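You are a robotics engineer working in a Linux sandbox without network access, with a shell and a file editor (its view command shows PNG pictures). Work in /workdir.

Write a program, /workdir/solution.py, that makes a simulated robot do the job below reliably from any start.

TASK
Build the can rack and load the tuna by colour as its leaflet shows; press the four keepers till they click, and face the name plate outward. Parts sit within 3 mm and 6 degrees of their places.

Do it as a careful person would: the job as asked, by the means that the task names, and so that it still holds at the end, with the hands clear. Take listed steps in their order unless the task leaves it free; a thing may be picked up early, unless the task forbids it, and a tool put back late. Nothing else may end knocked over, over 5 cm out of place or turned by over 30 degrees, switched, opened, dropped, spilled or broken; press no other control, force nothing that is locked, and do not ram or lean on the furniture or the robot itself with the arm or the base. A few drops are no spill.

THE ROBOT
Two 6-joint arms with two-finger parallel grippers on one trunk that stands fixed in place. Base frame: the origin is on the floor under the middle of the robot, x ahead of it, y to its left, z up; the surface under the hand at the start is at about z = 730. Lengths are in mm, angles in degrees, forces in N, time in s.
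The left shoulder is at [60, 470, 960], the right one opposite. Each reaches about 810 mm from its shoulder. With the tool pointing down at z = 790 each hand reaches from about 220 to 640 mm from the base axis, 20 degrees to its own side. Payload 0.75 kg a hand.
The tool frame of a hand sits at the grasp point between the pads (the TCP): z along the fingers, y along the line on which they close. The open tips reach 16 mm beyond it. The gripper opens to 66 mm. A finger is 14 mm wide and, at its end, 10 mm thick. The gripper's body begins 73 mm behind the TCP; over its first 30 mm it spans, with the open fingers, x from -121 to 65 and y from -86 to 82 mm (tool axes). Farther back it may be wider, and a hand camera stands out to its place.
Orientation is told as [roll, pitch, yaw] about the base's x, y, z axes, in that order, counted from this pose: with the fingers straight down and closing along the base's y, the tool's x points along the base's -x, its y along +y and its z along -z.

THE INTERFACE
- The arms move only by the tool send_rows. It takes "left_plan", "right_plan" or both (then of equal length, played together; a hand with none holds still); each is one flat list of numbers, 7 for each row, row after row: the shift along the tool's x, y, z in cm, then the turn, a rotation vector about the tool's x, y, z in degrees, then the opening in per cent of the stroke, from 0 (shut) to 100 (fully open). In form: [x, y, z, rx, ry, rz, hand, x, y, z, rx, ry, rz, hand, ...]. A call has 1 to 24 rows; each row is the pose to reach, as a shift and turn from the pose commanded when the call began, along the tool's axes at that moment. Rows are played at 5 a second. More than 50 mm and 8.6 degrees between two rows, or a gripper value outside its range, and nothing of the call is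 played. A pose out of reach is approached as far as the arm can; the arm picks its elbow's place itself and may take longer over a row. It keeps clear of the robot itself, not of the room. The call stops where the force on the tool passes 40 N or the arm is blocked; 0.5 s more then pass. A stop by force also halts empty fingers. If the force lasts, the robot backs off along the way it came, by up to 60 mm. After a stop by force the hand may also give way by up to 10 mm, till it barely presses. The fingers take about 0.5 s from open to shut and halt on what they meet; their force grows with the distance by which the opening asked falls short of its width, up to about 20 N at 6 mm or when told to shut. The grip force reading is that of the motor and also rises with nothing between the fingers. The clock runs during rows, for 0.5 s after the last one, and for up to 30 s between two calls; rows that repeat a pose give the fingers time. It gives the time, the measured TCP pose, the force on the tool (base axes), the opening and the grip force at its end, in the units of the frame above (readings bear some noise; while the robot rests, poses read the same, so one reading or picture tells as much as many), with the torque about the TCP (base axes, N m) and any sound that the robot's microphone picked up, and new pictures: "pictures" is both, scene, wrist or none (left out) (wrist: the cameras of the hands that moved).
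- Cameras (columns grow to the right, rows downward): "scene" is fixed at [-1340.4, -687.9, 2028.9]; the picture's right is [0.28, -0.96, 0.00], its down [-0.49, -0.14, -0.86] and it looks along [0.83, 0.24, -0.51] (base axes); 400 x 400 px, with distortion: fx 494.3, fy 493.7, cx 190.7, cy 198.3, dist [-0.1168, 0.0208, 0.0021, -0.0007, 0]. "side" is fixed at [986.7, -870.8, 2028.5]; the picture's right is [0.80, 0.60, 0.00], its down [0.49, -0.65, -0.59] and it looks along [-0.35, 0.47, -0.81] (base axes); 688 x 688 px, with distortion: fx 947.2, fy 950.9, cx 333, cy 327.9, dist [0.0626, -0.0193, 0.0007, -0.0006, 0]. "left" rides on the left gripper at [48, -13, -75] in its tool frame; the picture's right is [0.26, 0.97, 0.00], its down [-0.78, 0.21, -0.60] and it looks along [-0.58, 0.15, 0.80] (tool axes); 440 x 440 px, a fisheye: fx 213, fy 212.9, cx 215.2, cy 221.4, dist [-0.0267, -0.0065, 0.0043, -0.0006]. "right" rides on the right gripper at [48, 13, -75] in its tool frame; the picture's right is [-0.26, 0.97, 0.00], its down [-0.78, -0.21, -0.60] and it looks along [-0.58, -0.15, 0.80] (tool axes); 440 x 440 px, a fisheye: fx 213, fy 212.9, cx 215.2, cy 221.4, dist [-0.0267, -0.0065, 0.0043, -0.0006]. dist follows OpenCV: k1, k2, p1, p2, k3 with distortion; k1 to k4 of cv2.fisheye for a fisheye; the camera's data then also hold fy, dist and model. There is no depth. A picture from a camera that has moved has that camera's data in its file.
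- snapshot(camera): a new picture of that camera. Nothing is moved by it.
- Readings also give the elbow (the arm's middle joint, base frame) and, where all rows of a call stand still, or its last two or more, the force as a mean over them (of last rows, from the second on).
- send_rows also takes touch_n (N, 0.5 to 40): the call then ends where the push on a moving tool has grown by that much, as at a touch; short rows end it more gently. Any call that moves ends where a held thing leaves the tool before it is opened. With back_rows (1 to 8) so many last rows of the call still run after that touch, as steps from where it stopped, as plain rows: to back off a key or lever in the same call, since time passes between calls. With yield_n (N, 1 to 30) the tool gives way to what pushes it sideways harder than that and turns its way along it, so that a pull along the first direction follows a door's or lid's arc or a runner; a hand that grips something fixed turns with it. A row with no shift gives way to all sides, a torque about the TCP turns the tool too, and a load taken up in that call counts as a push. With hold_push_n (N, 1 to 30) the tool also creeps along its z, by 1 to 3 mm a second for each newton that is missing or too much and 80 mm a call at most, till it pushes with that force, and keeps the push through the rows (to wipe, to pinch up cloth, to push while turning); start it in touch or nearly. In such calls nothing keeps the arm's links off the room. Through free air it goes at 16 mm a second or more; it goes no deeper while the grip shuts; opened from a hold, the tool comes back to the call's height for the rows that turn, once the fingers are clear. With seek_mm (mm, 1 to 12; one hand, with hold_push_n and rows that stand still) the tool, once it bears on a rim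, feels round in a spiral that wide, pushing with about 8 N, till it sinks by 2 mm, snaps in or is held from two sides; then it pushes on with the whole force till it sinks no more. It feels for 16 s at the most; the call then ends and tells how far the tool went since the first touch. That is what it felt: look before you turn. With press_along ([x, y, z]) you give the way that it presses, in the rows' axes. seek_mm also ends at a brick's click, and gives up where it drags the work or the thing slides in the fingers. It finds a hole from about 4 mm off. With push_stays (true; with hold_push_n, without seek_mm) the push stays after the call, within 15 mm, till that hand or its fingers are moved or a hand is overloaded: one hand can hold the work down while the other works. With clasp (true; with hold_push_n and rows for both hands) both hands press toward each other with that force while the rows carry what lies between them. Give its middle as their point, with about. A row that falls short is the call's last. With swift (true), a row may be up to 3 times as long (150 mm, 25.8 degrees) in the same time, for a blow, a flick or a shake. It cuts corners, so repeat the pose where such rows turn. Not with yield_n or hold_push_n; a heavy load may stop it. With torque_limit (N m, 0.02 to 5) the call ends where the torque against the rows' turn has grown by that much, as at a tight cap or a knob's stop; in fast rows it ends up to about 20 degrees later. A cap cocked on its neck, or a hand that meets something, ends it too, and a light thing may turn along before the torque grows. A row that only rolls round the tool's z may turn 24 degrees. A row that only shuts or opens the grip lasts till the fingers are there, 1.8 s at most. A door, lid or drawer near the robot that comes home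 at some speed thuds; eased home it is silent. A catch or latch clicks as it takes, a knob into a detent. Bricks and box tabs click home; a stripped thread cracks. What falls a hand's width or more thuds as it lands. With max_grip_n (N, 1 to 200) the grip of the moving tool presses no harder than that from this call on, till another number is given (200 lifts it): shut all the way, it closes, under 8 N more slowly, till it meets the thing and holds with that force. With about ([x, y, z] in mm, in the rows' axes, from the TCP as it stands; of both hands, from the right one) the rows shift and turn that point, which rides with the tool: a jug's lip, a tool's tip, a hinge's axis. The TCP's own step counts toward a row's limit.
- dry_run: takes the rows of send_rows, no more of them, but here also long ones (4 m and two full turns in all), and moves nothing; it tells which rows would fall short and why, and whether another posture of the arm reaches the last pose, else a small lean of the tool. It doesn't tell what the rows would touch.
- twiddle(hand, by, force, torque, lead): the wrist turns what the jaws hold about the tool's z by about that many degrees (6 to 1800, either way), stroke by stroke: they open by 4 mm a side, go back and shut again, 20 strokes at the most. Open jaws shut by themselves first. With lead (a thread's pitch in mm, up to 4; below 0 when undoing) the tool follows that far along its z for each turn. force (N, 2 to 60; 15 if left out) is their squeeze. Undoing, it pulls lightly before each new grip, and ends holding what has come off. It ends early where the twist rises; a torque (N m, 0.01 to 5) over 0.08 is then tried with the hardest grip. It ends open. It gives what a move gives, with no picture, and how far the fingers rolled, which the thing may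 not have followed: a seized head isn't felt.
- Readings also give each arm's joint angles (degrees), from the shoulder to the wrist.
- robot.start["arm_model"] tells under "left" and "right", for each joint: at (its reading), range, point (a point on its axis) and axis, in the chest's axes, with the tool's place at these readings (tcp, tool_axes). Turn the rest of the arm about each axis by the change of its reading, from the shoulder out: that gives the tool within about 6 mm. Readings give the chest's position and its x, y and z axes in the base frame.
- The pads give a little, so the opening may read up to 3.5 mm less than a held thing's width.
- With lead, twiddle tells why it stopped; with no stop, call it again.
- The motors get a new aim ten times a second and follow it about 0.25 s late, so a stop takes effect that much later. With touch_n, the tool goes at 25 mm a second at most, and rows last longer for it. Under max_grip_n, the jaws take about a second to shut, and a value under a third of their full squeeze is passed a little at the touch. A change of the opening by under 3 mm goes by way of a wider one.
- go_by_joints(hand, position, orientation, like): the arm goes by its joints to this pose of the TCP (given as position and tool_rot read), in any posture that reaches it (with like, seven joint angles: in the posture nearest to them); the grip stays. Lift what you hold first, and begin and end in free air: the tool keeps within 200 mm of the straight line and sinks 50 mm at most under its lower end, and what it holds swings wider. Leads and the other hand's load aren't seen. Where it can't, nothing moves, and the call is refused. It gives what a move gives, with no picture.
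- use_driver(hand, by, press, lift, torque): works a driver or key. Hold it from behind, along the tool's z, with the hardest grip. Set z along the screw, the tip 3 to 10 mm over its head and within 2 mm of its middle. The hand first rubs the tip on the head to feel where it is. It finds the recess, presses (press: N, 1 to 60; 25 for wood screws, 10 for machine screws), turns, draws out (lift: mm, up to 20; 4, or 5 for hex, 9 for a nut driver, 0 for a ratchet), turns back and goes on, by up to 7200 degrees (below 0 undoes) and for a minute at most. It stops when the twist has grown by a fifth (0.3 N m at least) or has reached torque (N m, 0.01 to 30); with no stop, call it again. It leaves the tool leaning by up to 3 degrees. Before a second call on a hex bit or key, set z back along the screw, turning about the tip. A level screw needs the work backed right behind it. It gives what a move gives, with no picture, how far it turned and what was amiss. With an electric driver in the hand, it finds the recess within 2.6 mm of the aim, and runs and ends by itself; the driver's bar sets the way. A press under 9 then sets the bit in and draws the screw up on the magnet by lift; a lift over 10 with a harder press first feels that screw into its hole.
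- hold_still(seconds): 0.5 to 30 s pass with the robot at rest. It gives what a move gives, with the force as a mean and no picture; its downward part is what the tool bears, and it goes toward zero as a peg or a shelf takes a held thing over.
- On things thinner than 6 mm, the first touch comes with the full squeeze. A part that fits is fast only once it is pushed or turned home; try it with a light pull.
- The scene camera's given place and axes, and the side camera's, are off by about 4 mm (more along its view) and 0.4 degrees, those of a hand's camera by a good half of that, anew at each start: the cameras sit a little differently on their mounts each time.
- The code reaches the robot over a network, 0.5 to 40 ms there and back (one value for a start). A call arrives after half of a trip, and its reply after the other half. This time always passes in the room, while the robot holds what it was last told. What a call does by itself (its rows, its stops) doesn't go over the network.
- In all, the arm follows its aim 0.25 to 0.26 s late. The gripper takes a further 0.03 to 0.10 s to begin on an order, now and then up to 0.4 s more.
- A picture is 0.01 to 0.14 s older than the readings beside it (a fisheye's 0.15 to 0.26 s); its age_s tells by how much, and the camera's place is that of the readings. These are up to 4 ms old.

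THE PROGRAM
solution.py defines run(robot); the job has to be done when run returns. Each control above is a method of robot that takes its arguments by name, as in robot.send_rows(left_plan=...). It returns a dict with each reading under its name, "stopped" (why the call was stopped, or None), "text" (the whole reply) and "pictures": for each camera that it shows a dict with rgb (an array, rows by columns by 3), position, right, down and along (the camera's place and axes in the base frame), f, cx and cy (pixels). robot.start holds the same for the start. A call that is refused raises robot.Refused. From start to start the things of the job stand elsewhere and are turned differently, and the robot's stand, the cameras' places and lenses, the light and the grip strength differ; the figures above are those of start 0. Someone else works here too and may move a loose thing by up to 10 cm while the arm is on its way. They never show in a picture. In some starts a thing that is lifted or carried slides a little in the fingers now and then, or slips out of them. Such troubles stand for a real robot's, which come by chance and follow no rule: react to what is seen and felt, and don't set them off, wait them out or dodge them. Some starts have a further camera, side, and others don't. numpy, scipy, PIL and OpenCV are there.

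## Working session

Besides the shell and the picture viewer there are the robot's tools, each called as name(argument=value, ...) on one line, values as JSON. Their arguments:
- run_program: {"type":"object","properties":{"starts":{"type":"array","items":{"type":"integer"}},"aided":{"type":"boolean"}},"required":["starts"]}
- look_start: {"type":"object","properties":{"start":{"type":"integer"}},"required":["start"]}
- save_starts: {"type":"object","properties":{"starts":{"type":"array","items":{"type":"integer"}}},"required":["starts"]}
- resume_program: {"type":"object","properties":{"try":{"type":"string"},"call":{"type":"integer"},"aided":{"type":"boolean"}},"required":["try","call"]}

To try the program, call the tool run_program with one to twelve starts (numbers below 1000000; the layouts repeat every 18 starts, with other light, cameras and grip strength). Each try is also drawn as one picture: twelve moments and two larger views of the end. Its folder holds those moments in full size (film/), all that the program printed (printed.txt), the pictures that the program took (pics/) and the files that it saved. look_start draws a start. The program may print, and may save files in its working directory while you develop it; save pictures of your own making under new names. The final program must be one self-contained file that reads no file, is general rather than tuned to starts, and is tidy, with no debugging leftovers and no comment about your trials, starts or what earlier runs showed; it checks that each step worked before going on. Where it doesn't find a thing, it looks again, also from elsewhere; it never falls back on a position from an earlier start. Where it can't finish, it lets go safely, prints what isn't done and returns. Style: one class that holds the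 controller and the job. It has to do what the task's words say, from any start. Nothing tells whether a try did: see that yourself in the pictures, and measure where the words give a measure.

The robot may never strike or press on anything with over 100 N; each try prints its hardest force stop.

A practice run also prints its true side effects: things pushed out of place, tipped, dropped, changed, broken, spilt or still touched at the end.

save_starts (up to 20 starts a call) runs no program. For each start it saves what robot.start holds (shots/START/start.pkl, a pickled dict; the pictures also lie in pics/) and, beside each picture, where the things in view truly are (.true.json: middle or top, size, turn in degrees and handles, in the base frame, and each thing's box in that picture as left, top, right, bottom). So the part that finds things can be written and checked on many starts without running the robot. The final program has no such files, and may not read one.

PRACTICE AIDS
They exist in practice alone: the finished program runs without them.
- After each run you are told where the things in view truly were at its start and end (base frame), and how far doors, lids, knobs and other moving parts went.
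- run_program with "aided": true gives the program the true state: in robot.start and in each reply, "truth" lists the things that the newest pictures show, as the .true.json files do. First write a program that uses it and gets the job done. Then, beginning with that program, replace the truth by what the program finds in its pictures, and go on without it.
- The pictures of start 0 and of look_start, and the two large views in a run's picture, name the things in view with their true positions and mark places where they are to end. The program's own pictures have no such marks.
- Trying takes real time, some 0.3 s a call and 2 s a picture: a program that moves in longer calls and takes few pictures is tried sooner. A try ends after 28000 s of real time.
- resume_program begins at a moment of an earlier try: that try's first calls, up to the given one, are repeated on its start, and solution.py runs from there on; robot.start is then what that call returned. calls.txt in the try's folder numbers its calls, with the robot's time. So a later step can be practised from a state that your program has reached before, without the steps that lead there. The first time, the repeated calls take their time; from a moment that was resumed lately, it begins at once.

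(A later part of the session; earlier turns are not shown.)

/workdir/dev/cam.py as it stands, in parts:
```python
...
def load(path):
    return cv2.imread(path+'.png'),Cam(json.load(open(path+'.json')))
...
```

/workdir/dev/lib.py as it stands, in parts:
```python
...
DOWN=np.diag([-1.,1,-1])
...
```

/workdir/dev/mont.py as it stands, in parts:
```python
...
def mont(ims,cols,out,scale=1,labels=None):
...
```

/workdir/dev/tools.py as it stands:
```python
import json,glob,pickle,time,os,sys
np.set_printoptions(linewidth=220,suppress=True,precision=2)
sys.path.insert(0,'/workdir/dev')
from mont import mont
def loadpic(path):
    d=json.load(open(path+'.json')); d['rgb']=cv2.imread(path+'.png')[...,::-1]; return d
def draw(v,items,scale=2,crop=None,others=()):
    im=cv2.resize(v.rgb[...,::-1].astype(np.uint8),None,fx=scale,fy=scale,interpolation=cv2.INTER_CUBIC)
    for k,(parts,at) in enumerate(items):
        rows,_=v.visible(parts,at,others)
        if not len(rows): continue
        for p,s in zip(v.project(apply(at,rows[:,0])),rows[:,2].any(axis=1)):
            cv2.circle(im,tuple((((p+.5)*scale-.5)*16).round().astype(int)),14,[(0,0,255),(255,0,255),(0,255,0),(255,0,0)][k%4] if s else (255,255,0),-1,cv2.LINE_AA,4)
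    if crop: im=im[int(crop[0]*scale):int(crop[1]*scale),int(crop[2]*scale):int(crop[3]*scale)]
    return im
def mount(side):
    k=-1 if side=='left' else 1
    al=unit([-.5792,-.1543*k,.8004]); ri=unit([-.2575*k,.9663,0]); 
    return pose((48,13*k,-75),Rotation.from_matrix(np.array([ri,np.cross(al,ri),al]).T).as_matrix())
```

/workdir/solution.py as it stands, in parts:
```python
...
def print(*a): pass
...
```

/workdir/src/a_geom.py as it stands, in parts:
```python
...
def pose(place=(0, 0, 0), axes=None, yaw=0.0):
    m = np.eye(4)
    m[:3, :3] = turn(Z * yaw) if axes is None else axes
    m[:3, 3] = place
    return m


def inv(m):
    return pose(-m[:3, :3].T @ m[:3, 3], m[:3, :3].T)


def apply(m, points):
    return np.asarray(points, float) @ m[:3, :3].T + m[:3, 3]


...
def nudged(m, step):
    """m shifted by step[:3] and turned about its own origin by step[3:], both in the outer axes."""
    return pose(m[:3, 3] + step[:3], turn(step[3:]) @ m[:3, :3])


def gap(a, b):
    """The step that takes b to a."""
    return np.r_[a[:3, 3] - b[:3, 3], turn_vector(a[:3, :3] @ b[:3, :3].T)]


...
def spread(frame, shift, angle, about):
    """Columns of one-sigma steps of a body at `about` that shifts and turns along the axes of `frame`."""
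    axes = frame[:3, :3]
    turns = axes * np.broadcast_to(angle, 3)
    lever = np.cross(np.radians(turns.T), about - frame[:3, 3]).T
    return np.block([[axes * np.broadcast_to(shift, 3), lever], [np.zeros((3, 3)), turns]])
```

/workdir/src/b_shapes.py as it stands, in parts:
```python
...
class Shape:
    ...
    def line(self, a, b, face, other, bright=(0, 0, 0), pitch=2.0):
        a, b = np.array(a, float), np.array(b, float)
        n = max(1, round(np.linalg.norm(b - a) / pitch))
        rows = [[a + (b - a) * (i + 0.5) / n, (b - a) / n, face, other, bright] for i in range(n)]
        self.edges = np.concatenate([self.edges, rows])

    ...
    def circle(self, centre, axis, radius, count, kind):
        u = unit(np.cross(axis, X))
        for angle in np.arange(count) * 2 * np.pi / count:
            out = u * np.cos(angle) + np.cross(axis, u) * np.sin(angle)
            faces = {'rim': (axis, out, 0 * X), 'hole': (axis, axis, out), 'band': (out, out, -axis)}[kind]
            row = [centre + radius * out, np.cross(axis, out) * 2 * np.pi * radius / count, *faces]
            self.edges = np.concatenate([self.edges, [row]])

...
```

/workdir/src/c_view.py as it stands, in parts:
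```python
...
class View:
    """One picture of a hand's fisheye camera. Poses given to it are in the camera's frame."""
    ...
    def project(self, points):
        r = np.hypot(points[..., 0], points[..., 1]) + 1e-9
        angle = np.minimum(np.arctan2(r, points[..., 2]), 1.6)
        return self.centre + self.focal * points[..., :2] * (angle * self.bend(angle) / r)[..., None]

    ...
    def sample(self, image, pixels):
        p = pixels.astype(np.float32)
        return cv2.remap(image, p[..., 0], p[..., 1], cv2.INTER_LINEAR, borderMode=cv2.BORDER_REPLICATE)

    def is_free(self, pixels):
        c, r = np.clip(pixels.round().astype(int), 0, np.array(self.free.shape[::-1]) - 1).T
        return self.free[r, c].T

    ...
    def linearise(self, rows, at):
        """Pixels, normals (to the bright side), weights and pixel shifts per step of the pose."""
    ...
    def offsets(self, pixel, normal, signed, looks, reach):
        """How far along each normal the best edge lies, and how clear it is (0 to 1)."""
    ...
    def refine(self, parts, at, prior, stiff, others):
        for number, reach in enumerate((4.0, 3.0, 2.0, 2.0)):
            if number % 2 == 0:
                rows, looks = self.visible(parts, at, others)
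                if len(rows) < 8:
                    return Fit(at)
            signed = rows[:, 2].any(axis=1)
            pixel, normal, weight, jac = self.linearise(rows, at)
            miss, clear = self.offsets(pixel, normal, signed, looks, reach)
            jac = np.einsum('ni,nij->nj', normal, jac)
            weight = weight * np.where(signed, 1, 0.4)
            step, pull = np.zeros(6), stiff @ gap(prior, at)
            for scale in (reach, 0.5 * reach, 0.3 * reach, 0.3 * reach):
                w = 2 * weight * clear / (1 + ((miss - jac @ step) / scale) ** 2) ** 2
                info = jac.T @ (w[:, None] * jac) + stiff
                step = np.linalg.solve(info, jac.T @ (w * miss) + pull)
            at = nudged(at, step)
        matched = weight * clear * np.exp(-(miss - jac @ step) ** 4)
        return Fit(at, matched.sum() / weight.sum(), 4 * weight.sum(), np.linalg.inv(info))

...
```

View /workdir/start0/pics/000_side.png

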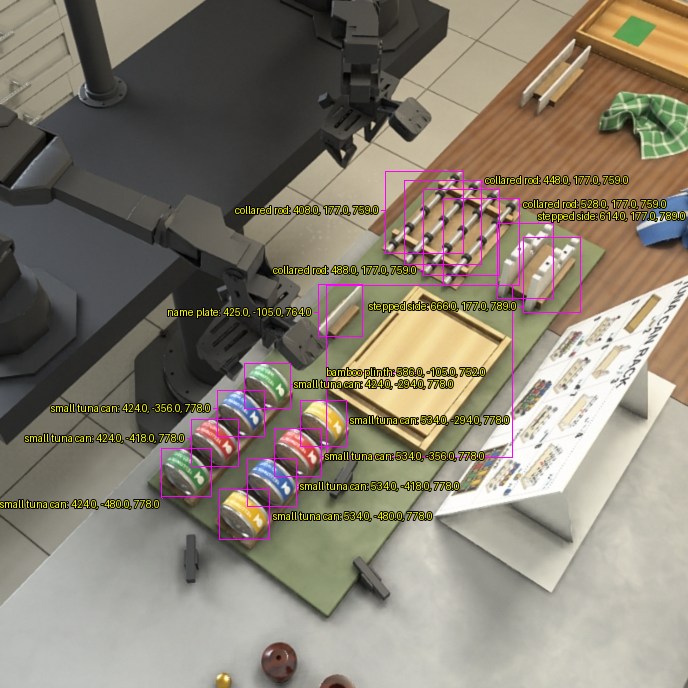

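```bash
cd /workdir && ls runs/006_start1/pics | tail -24; cat dev/mont.py; cat shots/0/pics/*side*.true.json | head -c 2500
```

```text
036_left.json
036_left.png
037_left.json
037_left.png
040_right.json
040_right.png
041_right.json
041_right.png
042_right.json
042_right.png
043_right.json
043_right.png
045_right.json
045_right.png
047_left.json
047_left.png
048_left.json
048_left.png
050_left.json
050_left.png
051_left.json
051_left.png
052_left.json
052_left.png
import sys,cv2,numpy as np
def mont(ims,cols,out,scale=1,labels=None):
    o=[]
    for i,im in enumerate(ims):
        if isinstance(im,str):
            lab=im.split('/')[-1][:-4]; im=cv2.imread(im)
        else: lab=labels[i] if labels else str(i)
        im=cv2.resize(im,None,fx=scale,fy=scale,interpolation=cv2.INTER_CUBIC) if scale!=1 else im.copy()
        cv2.putText(im,lab,(3,14),0,0.5,(0,255,255),1); o.append(im)
    h=max(i.shape[0] for i in o); w=max(i.shape[1] for i in o)
    o=[cv2.copyMakeBorder(i,0,h-i.shape[0],0,w-i.shape[1],0) for i in o]
    while len(o)%cols: o.append(np.zeros_like(o[0]))
    cv2.imwrite(out,np.vstack([np.hstack(o[i:i+cols]) for i in range(0,len(o),cols)]))
if __name__=='__main__': mont(sys.argv[3:],int(sys.argv[1]),'/workdir/v/a.png',float(sys.argv[2]))
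{"time_s": 0.0, "things": [{"name": "bamboo plinth", "centre": [586.0, -105.0, 752.0], "size": [256.0, 188.0, 20.0], "yaw": -90.0, "tilt": 0, "foot_top_z": [742.0, 762.0], "box": [326, 285, 512, 457]}, {"name": "stepped side", "centre": [614.0, 177.0, 789.0], "size": [12.0, 156.0, 87.0], "yaw": 180.0, "tilt": 0, "foot_top_z": [746.0, 833.0], "box": [497, 223, 553, 298]}, {"name": "stepped side", "centre": [666.0, 177.0, 789.0], "size": [12.0, 156.0, 87.0], "yaw": 180.0, "tilt": 0, "foot_top_z": [746.0, 833.0], "box": [523, 237, 580, 312]}, {"name": "collared rod", "centre": [408.0, 177.0, 759.0], "size": [240.0, 18.0, 18.0], "yaw": -90.0, "tilt": 0, "foot_top_z": [750.0, 768.0], "box": [385, 171, 463, 253]}, {"name": "collared rod", "centre": [448.0, 177.0, 759.0], "size": [240.0, 18.0, 18.0], "yaw": -90.0, "tilt": 0, "foot_top_z": [750.0, 768.0], "box": [404, 180, 481, 264]}, {"name": "collared rod", "centre": [488.0, 177.0, 759.0], "size": [240.0, 18.0, 18.0], "yaw": -90.0, "tilt": 0, "foot_top_z": [750.0, 768.0], "box": [423, 189, 499, 275]}, {"name": "collared rod", "centre": [528.0, 177.0, 759.0], "size": [240.0, 18.0, 18.0], "yaw": -90.0, "tilt": 0, "foot_top_z": [750.0, 768.0], "box": [443, 198, 519, 285]}, {"name": "small tuna can", "centre": [424.0, -418.0, 778.0], "size": [65.0, 65.0, 33.0], "yaw": 180.0, "tilt": 90, "foot_top_z": [744.0, 813.0], "box": [191, 419, 238, 466]}, {"name": "small tuna can", "centre": [534.0, -356.0, 778.0], "size": [65.0, 65.0, 33.0], "yaw": 180.0, "tilt": 90, "foot_top_z": [744.0, 813.0], "box": [274, 428, 321, 476]}, {"name": "small tuna can", "centre": [424.0, -294.0, 778.0], "size": [65.0, 65.0, 33.0], "yaw": 180.0, "tilt": 90, "foot_top_z": [744.0, 813.0], "box": [244, 363, 290, 408]}, {"name": "small tuna can", "centre": [424.0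, -480.0, 778.0], "size": [65.0, 65.0, 33.0], "yaw": 180.0, "tilt": 90, "foot_top_z": [744.0, 813.0], "box": [161, 448, 211, 496]}, {"name": "small tuna can", "centre": [534.0, -418.0, 778.0], "size": [65.0, 65.0, 33.0], "yaw": 180.0, "tilt": 90, "foot_top_z": [744.0, 813.0], "box": [247, 458, 296, 506]}, {"name": "small tuna can", "centre": [424.0, -356.0, 778.0], "size": [65.0, 65.0, 33.0], "yaw": 180.0, "tilt": 90, "foot_top_z": [744.0, 813.0], "box": [217, 390, 264, 436]}, {"name": "small tuna can", "centre": [534.0, -294.0, 778.0], "size": [65.0, 65.0, 33.0], "yaw": 180.0, "tilt": 90, "foot_top_z": [744.0, 813.0], "box": [300, 400, 346, 446]}, {"name": "small tuna can", "centre": [534
```

```bash
cd /workdir && python3 dev/mont.py 2 2 runs/006_start1/pics/040_right.png runs/006_start1/pics/042_right.png && cp v/a.png v/b.png && python3 dev/mont.py 2 2 runs/006_start10/pics/047_left.png runs/006_start10/pics/051_left.png
```

```text
(no output)
```

View /workdir/v/b.png

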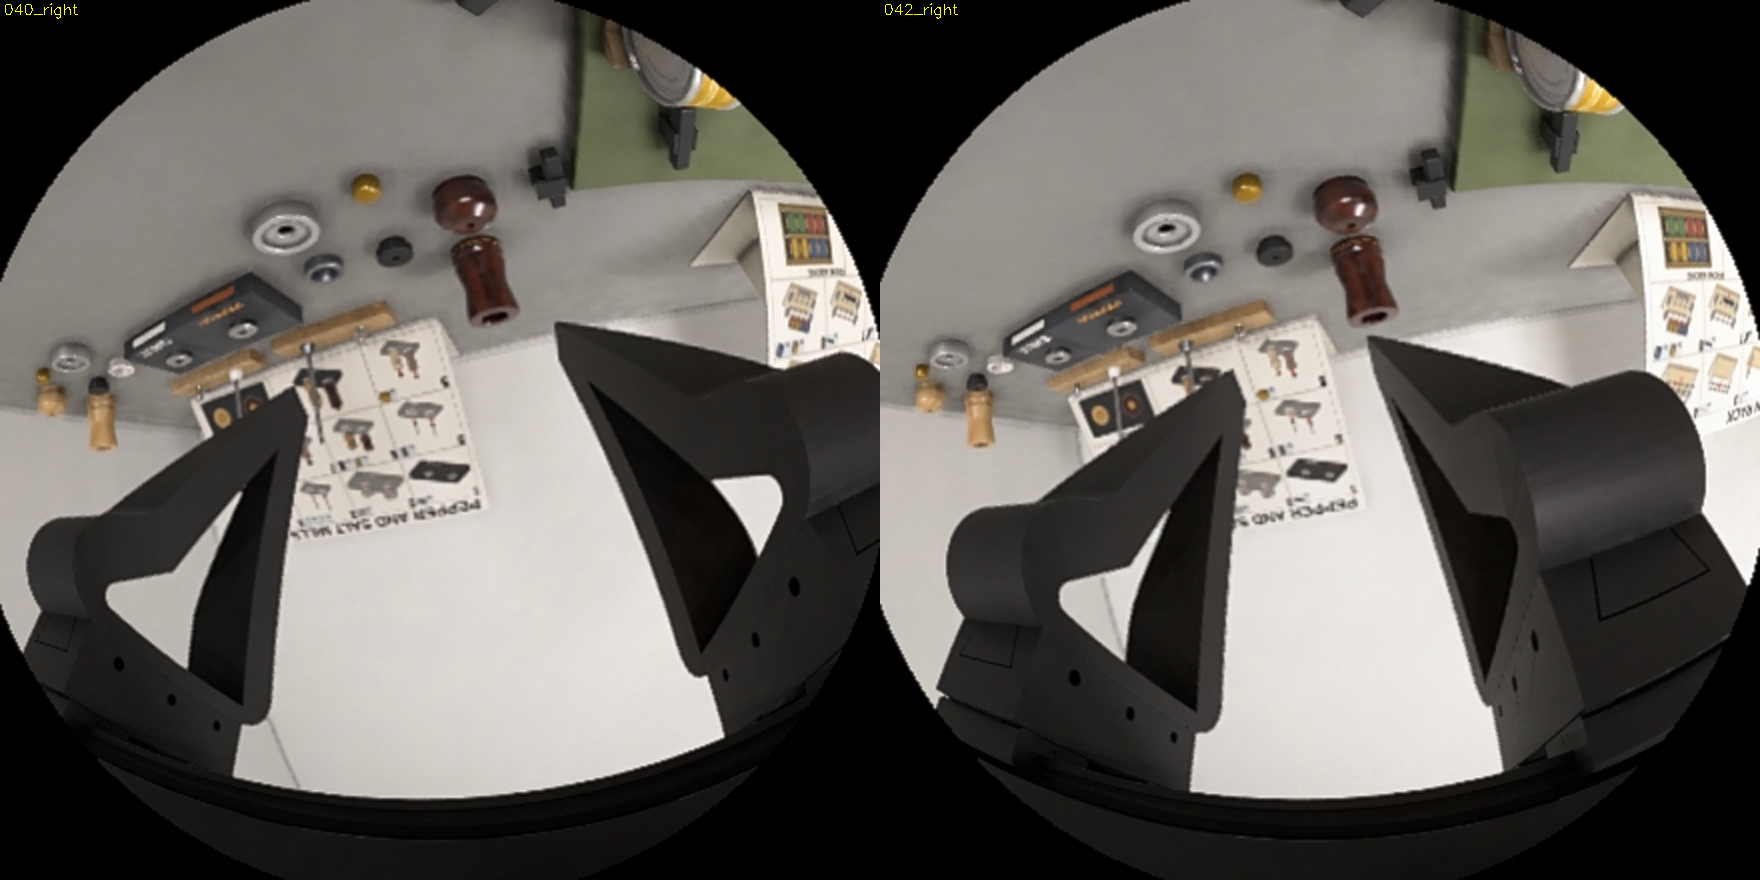

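View /workdir/v/a.png

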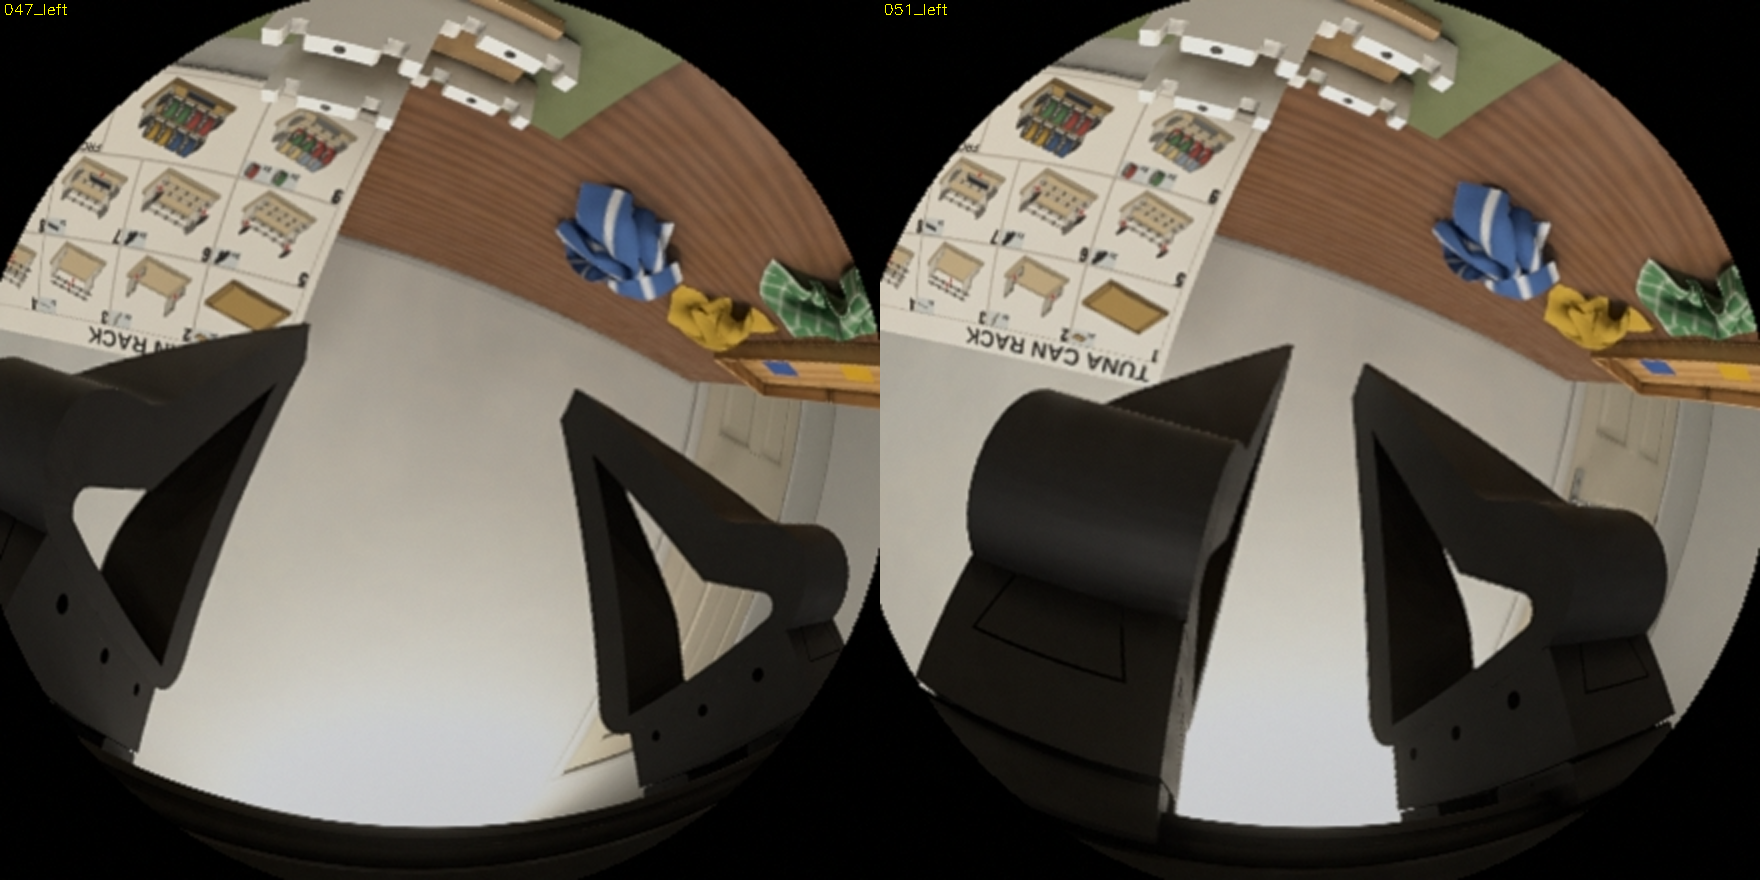

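```bash
cd /workdir && cat > dev/f1.py <<'E'
for f in ['src/a_geom.py','src/b_shapes.py','src/c_view.py','dev/parts0.py','dev/tools.py']: exec(open('/workdir/'+f).read())
ims=[];labs=[]
for st in (1,10,15):
    start,log,fl=pickle.load(open(f'runs/006_start{st}/log.pkl','rb'))
    for side,i in (('right',0),('left',5)):
        r=fl[i]; v=View(r['pictures'][side]); w=r[side+'_width']
        k=-1 if side=='right' else 1   # far finger
        xs=np.arange(-50,50,.2); zs=np.arange(30,-90,-.2)
        P=np.stack(np.broadcast_arrays(xs[None,:],k*w/2,zs[:,None]),-1)
        px=v.project(apply(inv(mount(side)),P))
        im=v.sample(v.rgb,px); im=(np.clip(im/255,0,1)**.5*255).astype(np.uint8)[...,::-1].copy()
        for x in range(-50,50,10): cv2.line(im,(int((x+50)*5),0),(int((x+50)*5),600),(0,0,255) if x==0 else (0,160,0),1)
        for z in range(-90,30,10): cv2.line(im,(0,int((30-z)*5)),(500,int((30-z)*5)),(0,0,255) if z==0 else (0,160,0),1)
        ims.append(im); labs.append(f'{st} {side} {w}')
mont(ims,3,'v/a.png',1,labs)
E
python3 dev/f1.py
```

```text
(no output)
```

View /workdir/v/a.png

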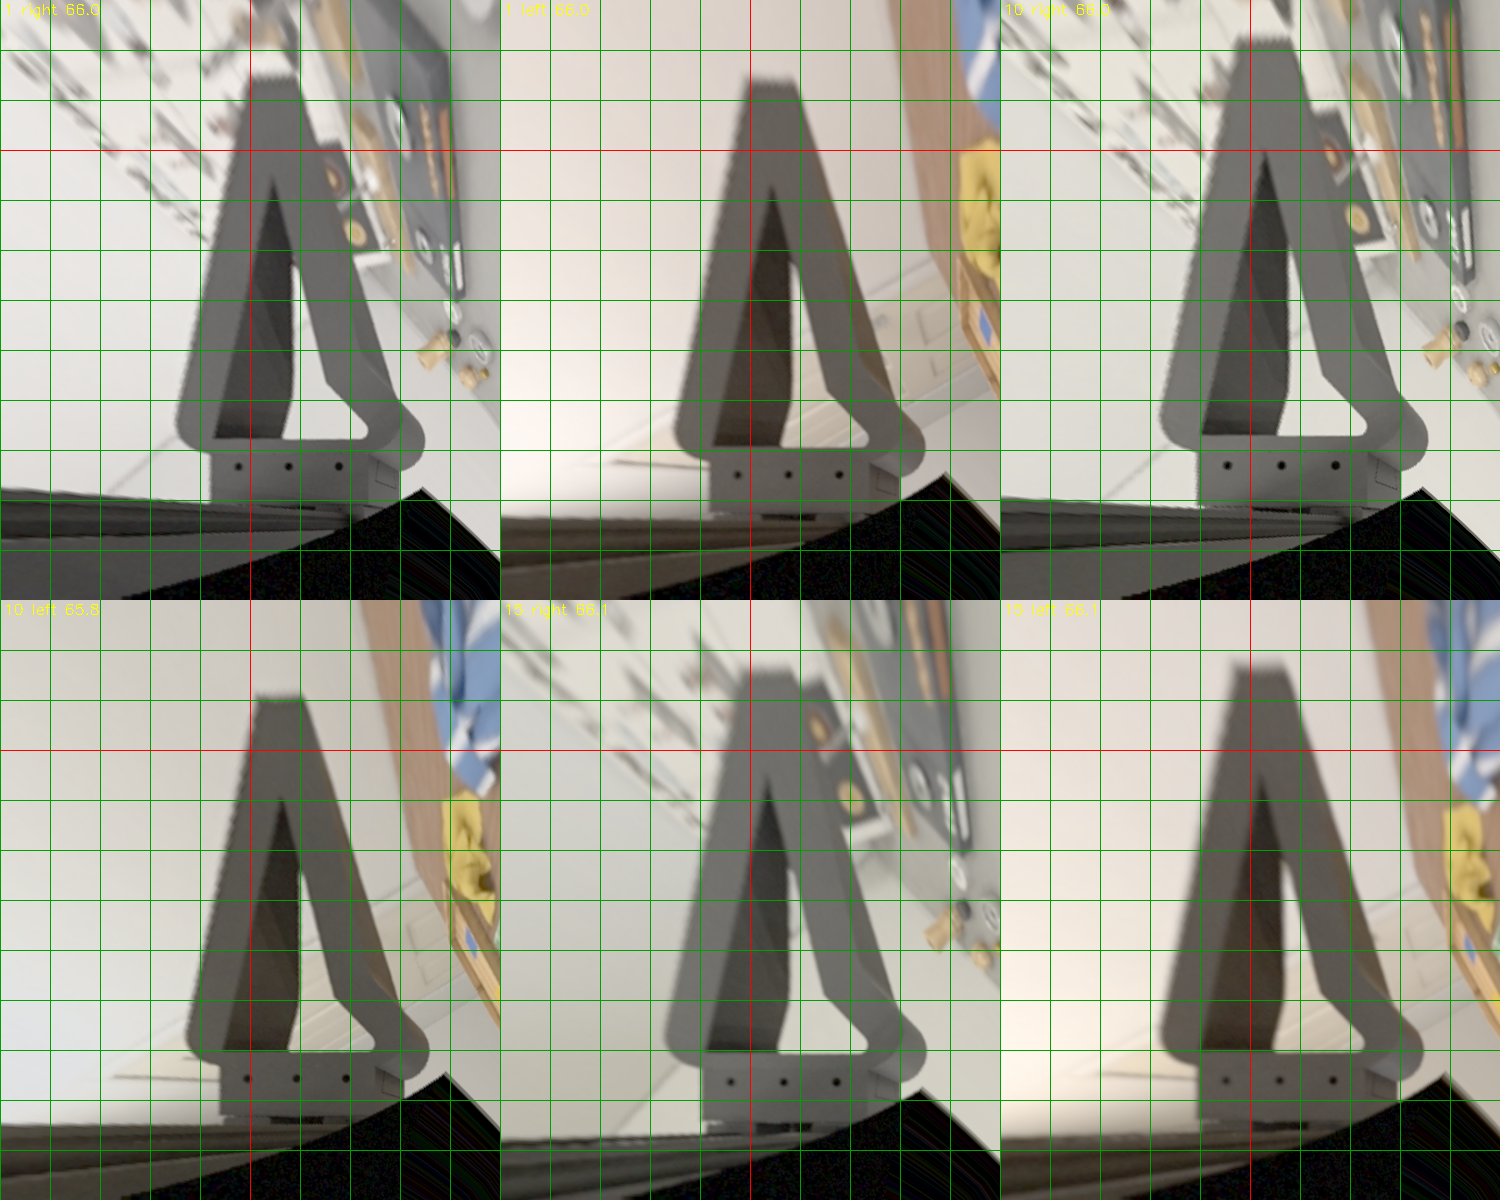

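```bash
cd /workdir
cat > dev/f2.py <<'E'
for f in ['src/a_geom.py','src/b_shapes.py','src/c_view.py','dev/parts0.py','dev/tools.py']: exec(open('/workdir/'+f).read())
F=dict(t0=0.,tz=15.5,ax=-0.7,bx=-14.,cx=8.5,ct=2.,cz=15.5,dx=20.,dt=17.,hz=-58.,h1=9.,h2=16.)
def edges(f,w):
    rows=[]
    for k in (-1,1):
        P=lambda x,t,z: np.array([x,k*(w/2+f['t0']+t),z])
        def L(a,b,out,n,lo=.08,hi=.92):
            for u in np.linspace(lo,hi,n): rows.append([a+(b-a)*u,(b-a)/n,-np.array(out,float)])
        L(P(f['ax'],0,f['tz']),P(f['bx'],0,-50),(-1,-k,0),24,.03,.97)
        if w>45 or True: L(P(f['ax'],0,f['tz']),P(f['cx'],0,f['tz']),(0,-k,1),5,.2,.8)
        L(P(f['cx'],f['ct'],f['tz']),P(f['dx'],f['dt'],-30),(1,k,0),16,.05,.8)
        if w>60:
            L(P(13,0,f['hz']),P(20,0,f['hz']),(0,0,1),5)
            L(P(f['h1'],0,-25),P(f['h2'],0,-45),(-1,0,0),8,.4,.95)
    return np.array(rows)
obs=[]
for st in (1,10,15):
    start,log,fl=pickle.load(open(f'runs/006_start{st}/log.pkl','rb'))
    for side,i in (('right',0),('left',5)):
        for r in fl[i:i+3]: obs.append(((st,side),View(r['pictures'][side]),r[side+'_width']))
for st in range(18):
    s=pickle.load(open(f'shots/{st}/start.pkl','rb'))
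    for side in ('left','right'): obs.append(((st,side),View(s['pictures'][side]),66.))
cams=sorted({o[0] for o in obs}); at={c:inv(mount(c[1])) for c in cams}
keys=[k for k in F if k!='cz']; nk=len(keys)
for it,reach in enumerate((10,8,6,4,3,2,2,2)):
    H=np.zeros((nk+6*len(cams),)*2); g=np.zeros(len(H)); res=[]
    for c,v,w in obs:
        rows=edges(F,w); px,n,wt,jac=v.linearise(rows,at[c]); ok=v.is_free(px)
        miss,clear=v.offsets(px,n,np.ones(len(px),bool),np.array(['dark']*len(px)),reach)
        J=np.zeros((len(px),len(H))); i=nk+6*cams.index(c); J[:,i:i+6]=np.einsum('ni,nij->nj',n,jac)
        for j,k in enumerate(keys):
            f=dict(F); f[k]+=.01; J[:,j]=((v.project(apply(at[c],edges(f,w)[:,0]))-px)*n).sum(1)*100
        W=ok*clear/(1+(miss/(.4*reach))**2)**2*4; H+=J.T@(W[:,None]*J); g+=J.T@(W*miss); res.append(np.median(np.abs(miss[clear>.5])))
    for c in cams:
        i=nk+6*cams.index(c); n0=inv(mount(c[1])); S=spread(np.eye(4),1.5,.2,n0[:3,3]); st=np.linalg.inv(S@S.T); H[i:i+6,i:i+6]+=st; g[i:i+6]+=st@gap(n0,at[c])
    H[:nk,:nk]+=np.eye(nk)*.3
    d=np.linalg.solve(H,g)
    for j,k in enumerate(keys): F[k]+=d[j]
    for i,c in enumerate(cams): at[c]=nudged(at[c],d[nk+6*i:nk+6*i+6])
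    print(reach,np.round([np.median(res),np.max(res)],2),{k:round(float(x),2) for k,x in F.items()})
E_=np.array([gap(inv(at[c]),mount(c[1])) for c in cams]); print(E_.std(0),np.abs(E_).max(0)); 
for s in ('left','right'): print(s,E_[[c[1]==s for c in cams]].mean(0))
pickle.dump(at,open('dev/mounts.pkl','wb'))
ims=[]
for c,v,w in [obs[i] for i in (0,2,4,20,31,44)]:
    im=cv2.resize((255*(v.rgb[...,::-1]/255)**.6).astype(np.uint8),None,fx=2,fy=2)
    for p in v.project(apply(at[c],edges(F,w)[:,0])): cv2.circle(im,tuple((((p+.5)*2-.5)*16).round().astype(int)),20,(0,0,255),-1,16,4)
    ims.append(im[280:760,100:800])
mont(ims,2,'v/a.png')
E
python3 dev/f2.py; python3 - <<'E'
import pickle,numpy as np
np.set_printoptions(linewidth=200,suppress=True,precision=3)
s=pickle.load(open('/workdir/shots/0/start.pkl','rb'))
for side in ('left','right'):
    for k,v in s['arm_model'][side].items(): print(side,k,v)
E
```

```text
10 [2.94 6.09] {'t0': 1.41, 'tz': 20.03, 'ax': -3.03, 'bx': -16.49, 'cx': 7.34, 'ct': -0.3, 'cz': 15.5, 'dx': 19.11, 'dt': 16.89, 'hz': -57.65, 'h1': 8.0, 'h2': 14.06}
8 [0.71 4.29] {'t0': 1.72, 'tz': 20.98, 'ax': -3.79, 'bx': -16.93, 'cx': 6.97, 'ct': -1.08, 'cz': 15.5, 'dx': 18.76, 'dt': 16.56, 'hz': -57.64, 'h1': 7.94, 'h2': 13.43}
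6 [0.5  1.71] {'t0': 1.83, 'tz': 21.25, 'ax': -4.02, 'bx': -16.99, 'cx': 6.89, 'ct': -1.41, 'cz': 15.5, 'dx': 18.82, 'dt': 15.94, 'hz': -57.6, 'h1': 8.03, 'h2': 13.37}
4 [0.39 0.96] {'t0': 1.9, 'tz': 21.32, 'ax': -4.12, 'bx': -17.1, 'cx': 6.86, 'ct': -1.49, 'cz': 15.5, 'dx': 18.9, 'dt': 15.54, 'hz': -57.62, 'h1': 8.08, 'h2': 13.35}
3 [0.32 0.92] {'t0': 1.95, 'tz': 21.31, 'ax': -4.14, 'bx': -17.29, 'cx': 6.83, 'ct': -1.5, 'cz': 15.5, 'dx': 18.87, 'dt': 15.54, 'hz': -57.64, 'h1': 8.11, 'h2': 13.29}
2 [0.25 0.9 ] {'t0': 2.01, 'tz': 21.23, 'ax': -4.1, 'bx': -17.66, 'cx': 6.84, 'ct': -1.49, 'cz': 15.5, 'dx': 18.72, 'dt': 15.95, 'hz': -57.72, 'h1': 8.07, 'h2': 13.17}
2 [0.21 0.88] {'t0': 2.05, 'tz': 21.2, 'ax': -4.11, 'bx': -17.92, 'cx': 6.78, 'ct': -1.38, 'cz': 15.5, 'dx': 18.56, 'dt': 16.43, 'hz': -57.76, 'h1': 7.98, 'h2': 13.1}
2 [0.19 0.79] {'t0': 2.07, 'tz': 21.2, 'ax': -4.14, 'bx': -18.09, 'cx': 6.73, 'ct': -1.27, 'cz': 15.5, 'dx': 18.44, 'dt': 16.79, 'hz': -57.75, 'h1': 7.92, 'h2': 13.04}
[1.57 1.24 2.04 0.38 0.19 0.18] [3.77 2.61 5.29 0.87 0.46 0.48]
left [-0.03  0.4   0.01  0.29  0.07 -0.07]
right [ 0.05 -0.52 -0.02 -0.34 -0.06 -0.01]
left at [56.66, 39.29, 0.0, 44.57, 0.14, 97.54, 56.3]
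left range [[-175.0, 175.0], [-104.0, 70.0], [0.0, 0.0], [2.0, 178.0], [-175.0, 175.0], [-105.0, 126.0], [-175.0, 175.0]]
left point [[60.0, 470.0, -48.0], [60.0, 470.0, 0.0], [60.0, 470.0, 0.0], [189.7, 272.8, 194.5], [299.0, 106.7, 215.9], [353.7, 23.6, 226.6], [352.1, 25.6, 121.8]]
left axis [[0.0, 0.0, -1.0], [0.8354, 0.5496, 0.0], [0.0, 0.0, 0.0], [0.8354, 0.5496, 0.0], [-0.5465, 0.8306, -0.107], [0.8356, 0.5494, -0.0024], [0.0154, -0.019, 0.9997]]
left slides [False, False, False, False, False, False, False]
left tcp [350.7, 27.4, 26.9]
left tool_axes [[-0.9999, 0.0056, 0.0148], [0.0059, 0.9998, 0.0189], [-0.0146, 0.019, -0.9997]]
right at [13.69, 14.69, 0.0, 84.05, -0.03, 82.49, 13.45]
right range [[-175.0, 175.0], [-104.0, 70.0], [0.0, 0.0], [2.0, 178.0], [-175.0, 175.0], [-105.0, 126.0], [-175.0, 175.0]]
right point [[60.0, -470.0, -48.0], [60.0, -470.0, 0.0], [60.0, -470.0, 0.0], [189.9, -438.4, 275.1], [381.9, -391.6, 244.7], [478.0, -368.2, 229.5], [475.8, -368.8, 124.8]]
right axis [[0.0, 0.0, 1.0], [-0.2367, 0.9716, 0.0], [0.0, 0.0, 0.0], [-0.2367, 0.9716, 0.0], [0.9603, 0.2339, -0.1519], [-0.2368, 0.9716, -0.0005], [-0.0207, -0.0056, -0.9998]]
right slides [False, False, False, False, False, False, False]
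right tcp [473.9, -369.3, 29.8]
right tool_axes [[-0.9998, -0.0033, 0.02], [-0.0035, 1.0, -0.0055], [-0.0199, -0.0056, -0.9998]]
```

View /workdir/v/a.png

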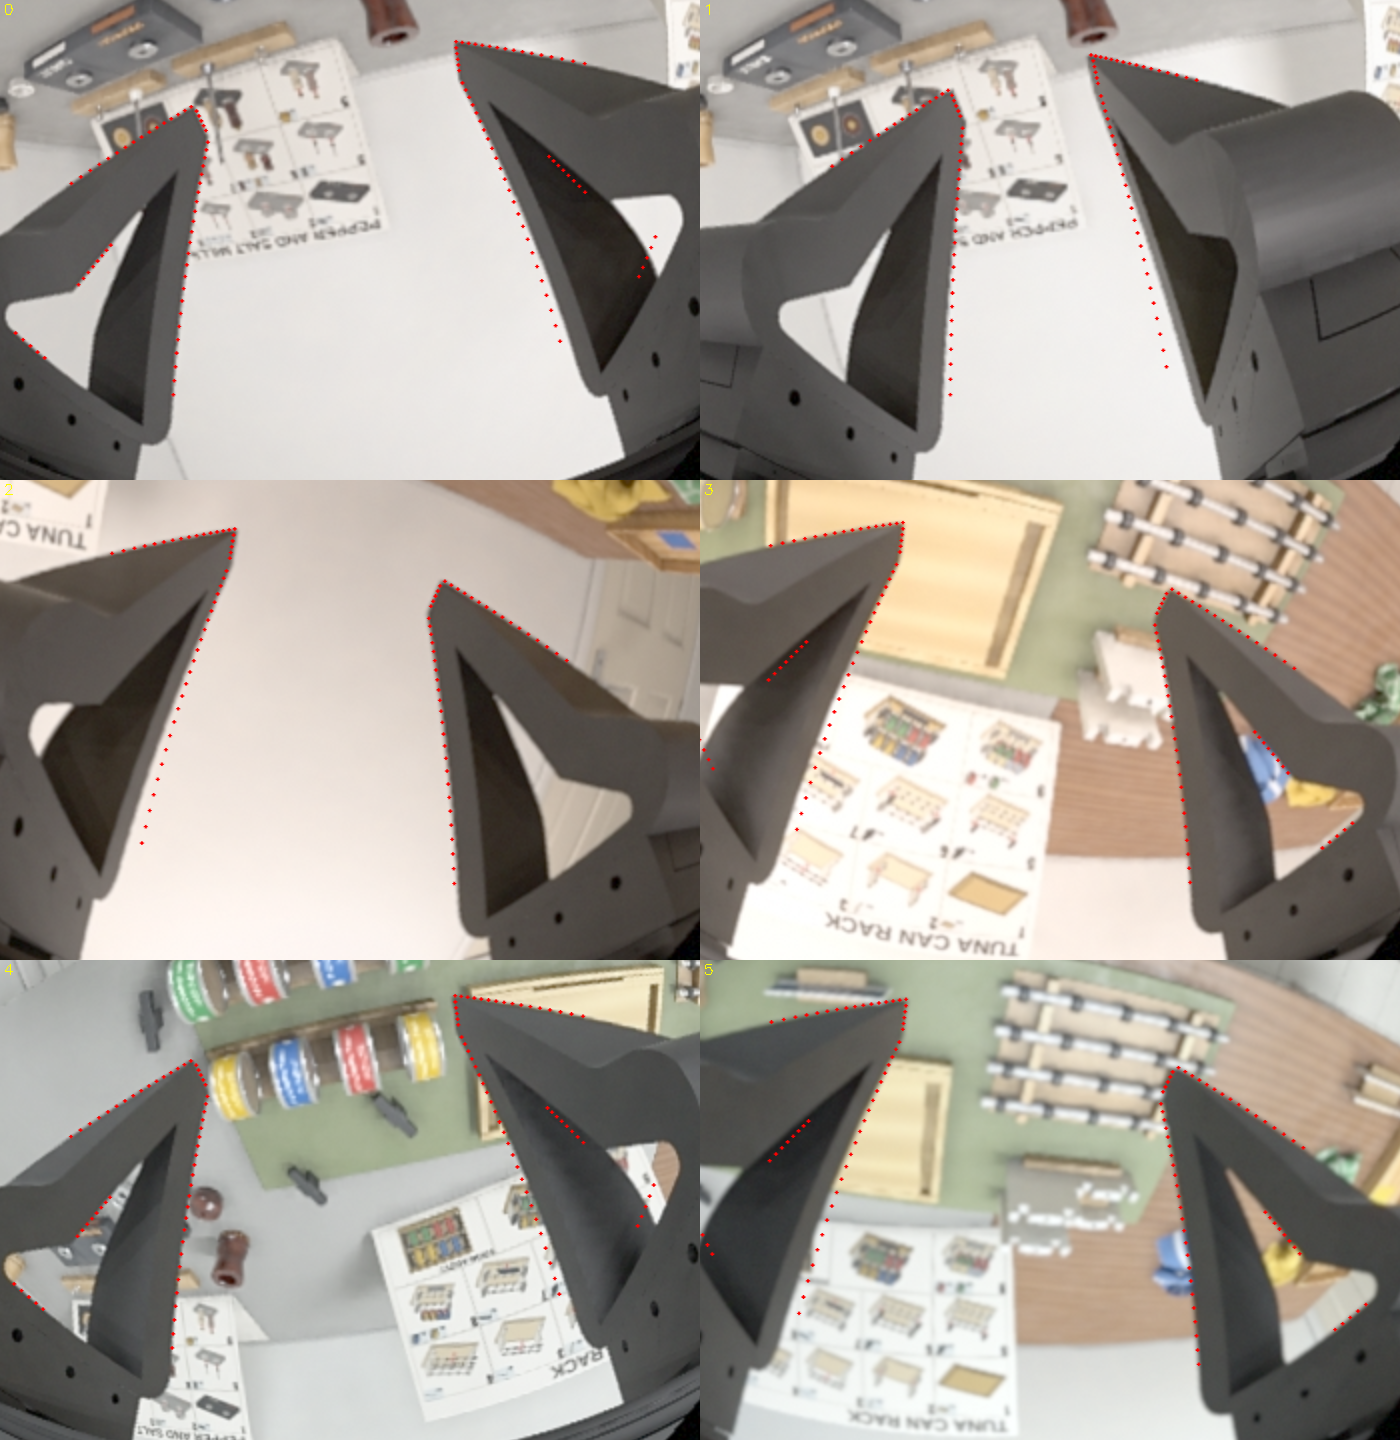

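```bash
cd /workdir && python3 - <<'E'
s=open('dev/f2.py').read()
s=s.replace("F=dict(t0=0.,tz=15.5,ax=-0.7,bx=-14.,cx=8.5,ct=2.,cz=15.5,dx=20.,dt=17.,hz=-58.,h1=9.,h2=16.)","F=dict(t0=0.,tz=15.5,ax=-0.7,bx=-18.,bt=4.,cx=8.5,ct=0.,cz=15.5,dx=20.,dt=17.,hz=-57.,h1=8.,h2=14.,ws=0.)")
s=s.replace("P=lambda x,t,z: np.array([x,k*(w/2+f['t0']+t),z])","P=lambda x,t,z: np.array([x,k*(w/2+f['t0']+t+f['ws']*(66-w)/33),z]); T=lambda z:f['bt']*(f['tz']-z)/(f['tz']+50)")
s=s.replace("P(f['bx'],0,-50)","P(f['bx'],f['bt'],-50)").replace("P(13,0,f['hz']),P(20,0,f['hz'])","P(13,T(-57),f['hz']),P(19,T(-57),f['hz'])").replace("P(f['h1'],0,-25),P(f['h2'],0,-45)","P(f['h1'],T(-25),-25),P(f['h2'],T(-45),-45)")
s=s.replace("if w>60:","if w>60 and k==far:").replace("def edges(f,w):","def edges(f,w,side):\n    far=1 if side=='left' else -1").replace("edges(F,w)","edges(F,w,c[1])").replace("edges(f,w)[","edges(f,w,c[1])[")
s=s.replace("(10,8,6,4,3,2,2,2)","(10,10,8,8,6,4,3,2,2,2,2)").replace("    print(reach,","    if it>8: print(reach,")
s=s.replace("for r in fl[i:i+3]: obs.append(((st,side),View(r['pictures'][side]),r[side+'_width']))","for r in fl[i:i+3]: obs.append(((st,side),View(r['pictures'][side]),r[side+'_width'])); print(r[side+'_width'],end=' ')")
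s=s.replace("for i in (0,2,4,20,31,44)","for i in (0,2,31,44)")
open('dev/f2.py','w').write(s)
E
python3 dev/f2.py
```

```text
66.0 50.1 33.1 66.0 50.0 33.0 66.0 50.2 33.1 65.8 50.2 33.0 66.1 50.3 32.9 66.1 50.0 33.0 2 [0.1  0.22] {'t0': -1.37, 'tz': 11.13, 'ax': 0.8, 'bx': -21.11, 'bt': 6.11, 'cx': 10.03, 'ct': 2.22, 'cz': 15.5, 'dx': 18.67, 'dt': 19.16, 'hz': -57.72, 'h1': 8.16, 'h2': 12.02, 'ws': 0.69}
2 [0.1  0.22] {'t0': -1.44, 'tz': 10.96, 'ax': 0.9, 'bx': -20.96, 'bt': 6.09, 'cx': 10.11, 'ct': 2.21, 'cz': 15.5, 'dx': 18.71, 'dt': 19.09, 'hz': -57.74, 'h1': 8.22, 'h2': 12.08, 'ws': 0.72}
[1.64 1.75 2.68 0.12 0.14 0.19] [3.99 3.54 8.3  0.36 0.38 0.72]
left [-0.03  0.83  0.02 -0.11  0.04 -0.02]
right [ 0.01 -1.    0.01 -0.01 -0.04 -0.06]
```

View /workdir/v/a.png

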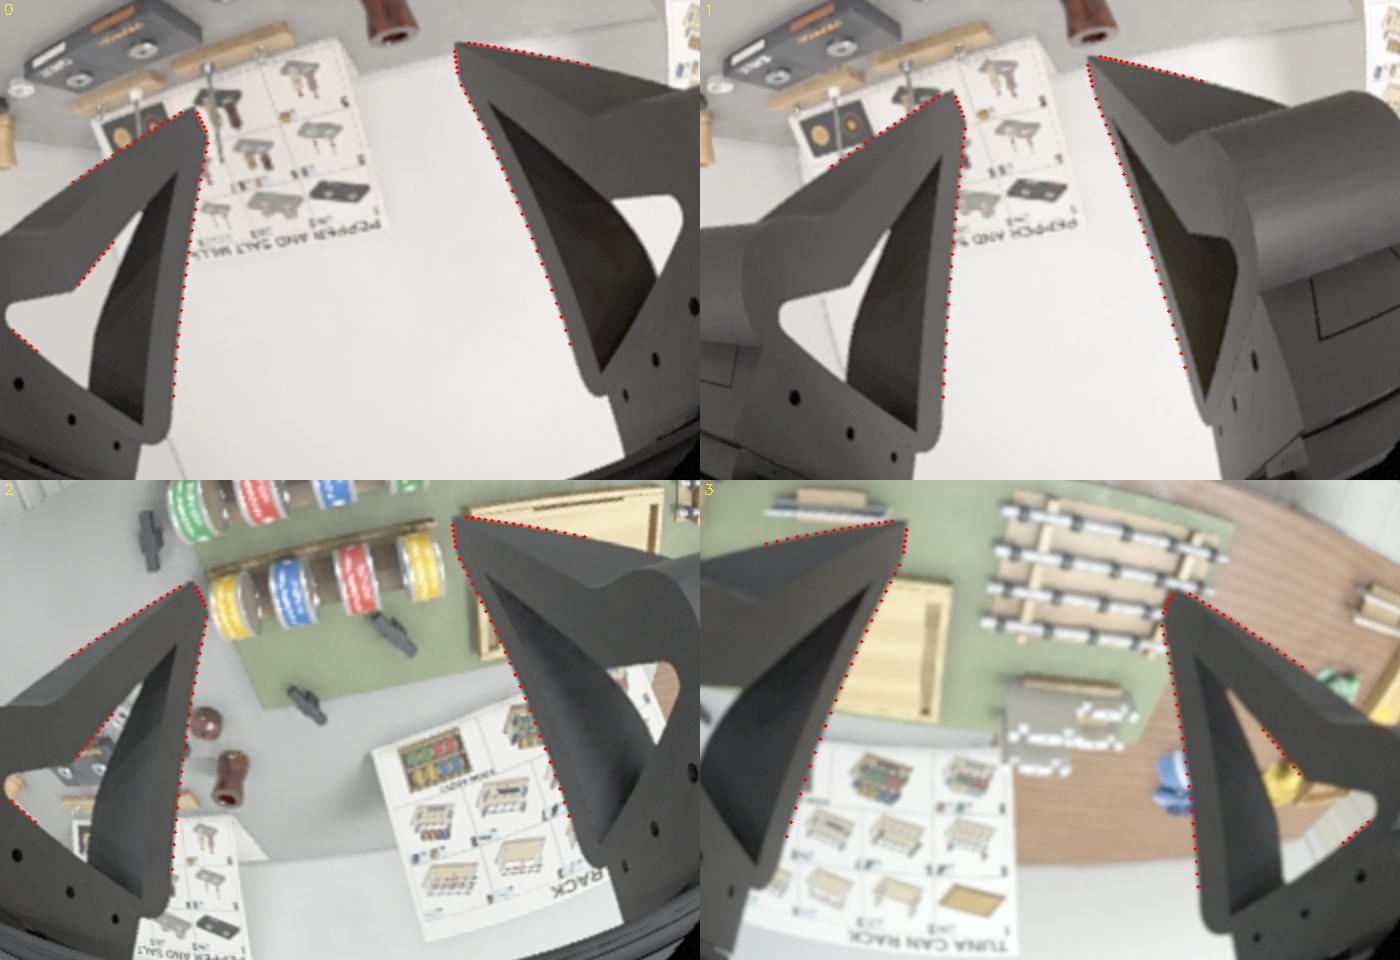

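```bash
cd /workdir && python3 - <<'E'
s=open('dev/f2.py').read()
s=s.replace("keys=[k for k in F if k!='cz']","keys=[k for k in F if k not in ('cz','ws')]")
s=s.replace("at={c:inv(mount(c[1])) for c in cams}","""M0={}
for st in range(18):
    s=pickle.load(open(f'shots/{st}/start.pkl','rb'))
    for side in ('left','right'):
        M0[st,side]=inv(pose(s[side+'_position'],Rotation.from_euler('xyz',s[side+'_tool_rot'],degrees=True).as_matrix()@DOWN))@View(s['pictures'][side]).read
for side in ('left','right'):
    e=np.array([gap(M0[st,side],mount(side)) for st in range(18)]); print(side,e.mean(0),e.std(0))
at={c:inv(M0[c]) for c in cams}""").replace("n0=inv(mount(c[1]))","n0=inv(M0[c])").replace("gap(inv(at[c]),mount(c[1]))","gap(inv(at[c]),M0[c])").replace("; print(r[side+'_width'],end=' ')","")
s=s.replace("(10,10,8,8,6,4,3,2,2,2,2)","(10,10,8,8,6,4,3,2,2,2,2,2,2,2,2,2)").replace("it>8","it>13").replace("np.eye(nk)*.3","np.eye(nk)*.05")
open('dev/f2.py','w').write(s)
E
python3 dev/f2.py
```

```text
left [-0.32  0.39 -0.76  0.08  0.18  0.08] [0.23 0.3  0.14 0.05 0.06 0.05]
right [-0.42 -0.27  0.66 -0.03  0.19 -0.07] [0.74 0.82 0.13 0.04 0.06 0.05]
2 [0.1  0.26] {'t0': 0.02, 'tz': 14.52, 'ax': -1.14, 'bx': -24.4, 'bt': 6.4, 'cx': 8.5, 'ct': 2.28, 'cz': 15.5, 'dx': 17.67, 'dt': 20.71, 'hz': -57.38, 'h1': 6.78, 'h2': 10.58, 'ws': 0.0}
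2 [0.1  0.26] {'t0': 0.02, 'tz': 14.52, 'ax': -1.14, 'bx': -24.4, 'bt': 6.4, 'cx': 8.5, 'ct': 2.28, 'cz': 15.5, 'dx': 17.66, 'dt': 20.71, 'hz': -57.38, 'h1': 6.78, 'h2': 10.58, 'ws': 0.0}
[1.56 1.6  3.17 0.13 0.16 0.26] [4.22 3.94 8.01 0.36 0.37 0.8 ]
left [ 0.04  0.22  0.56 -0.14  0.05  0.  ]
right [-0.04 -0.4  -0.52 -0.01 -0.04 -0.1 ]
```

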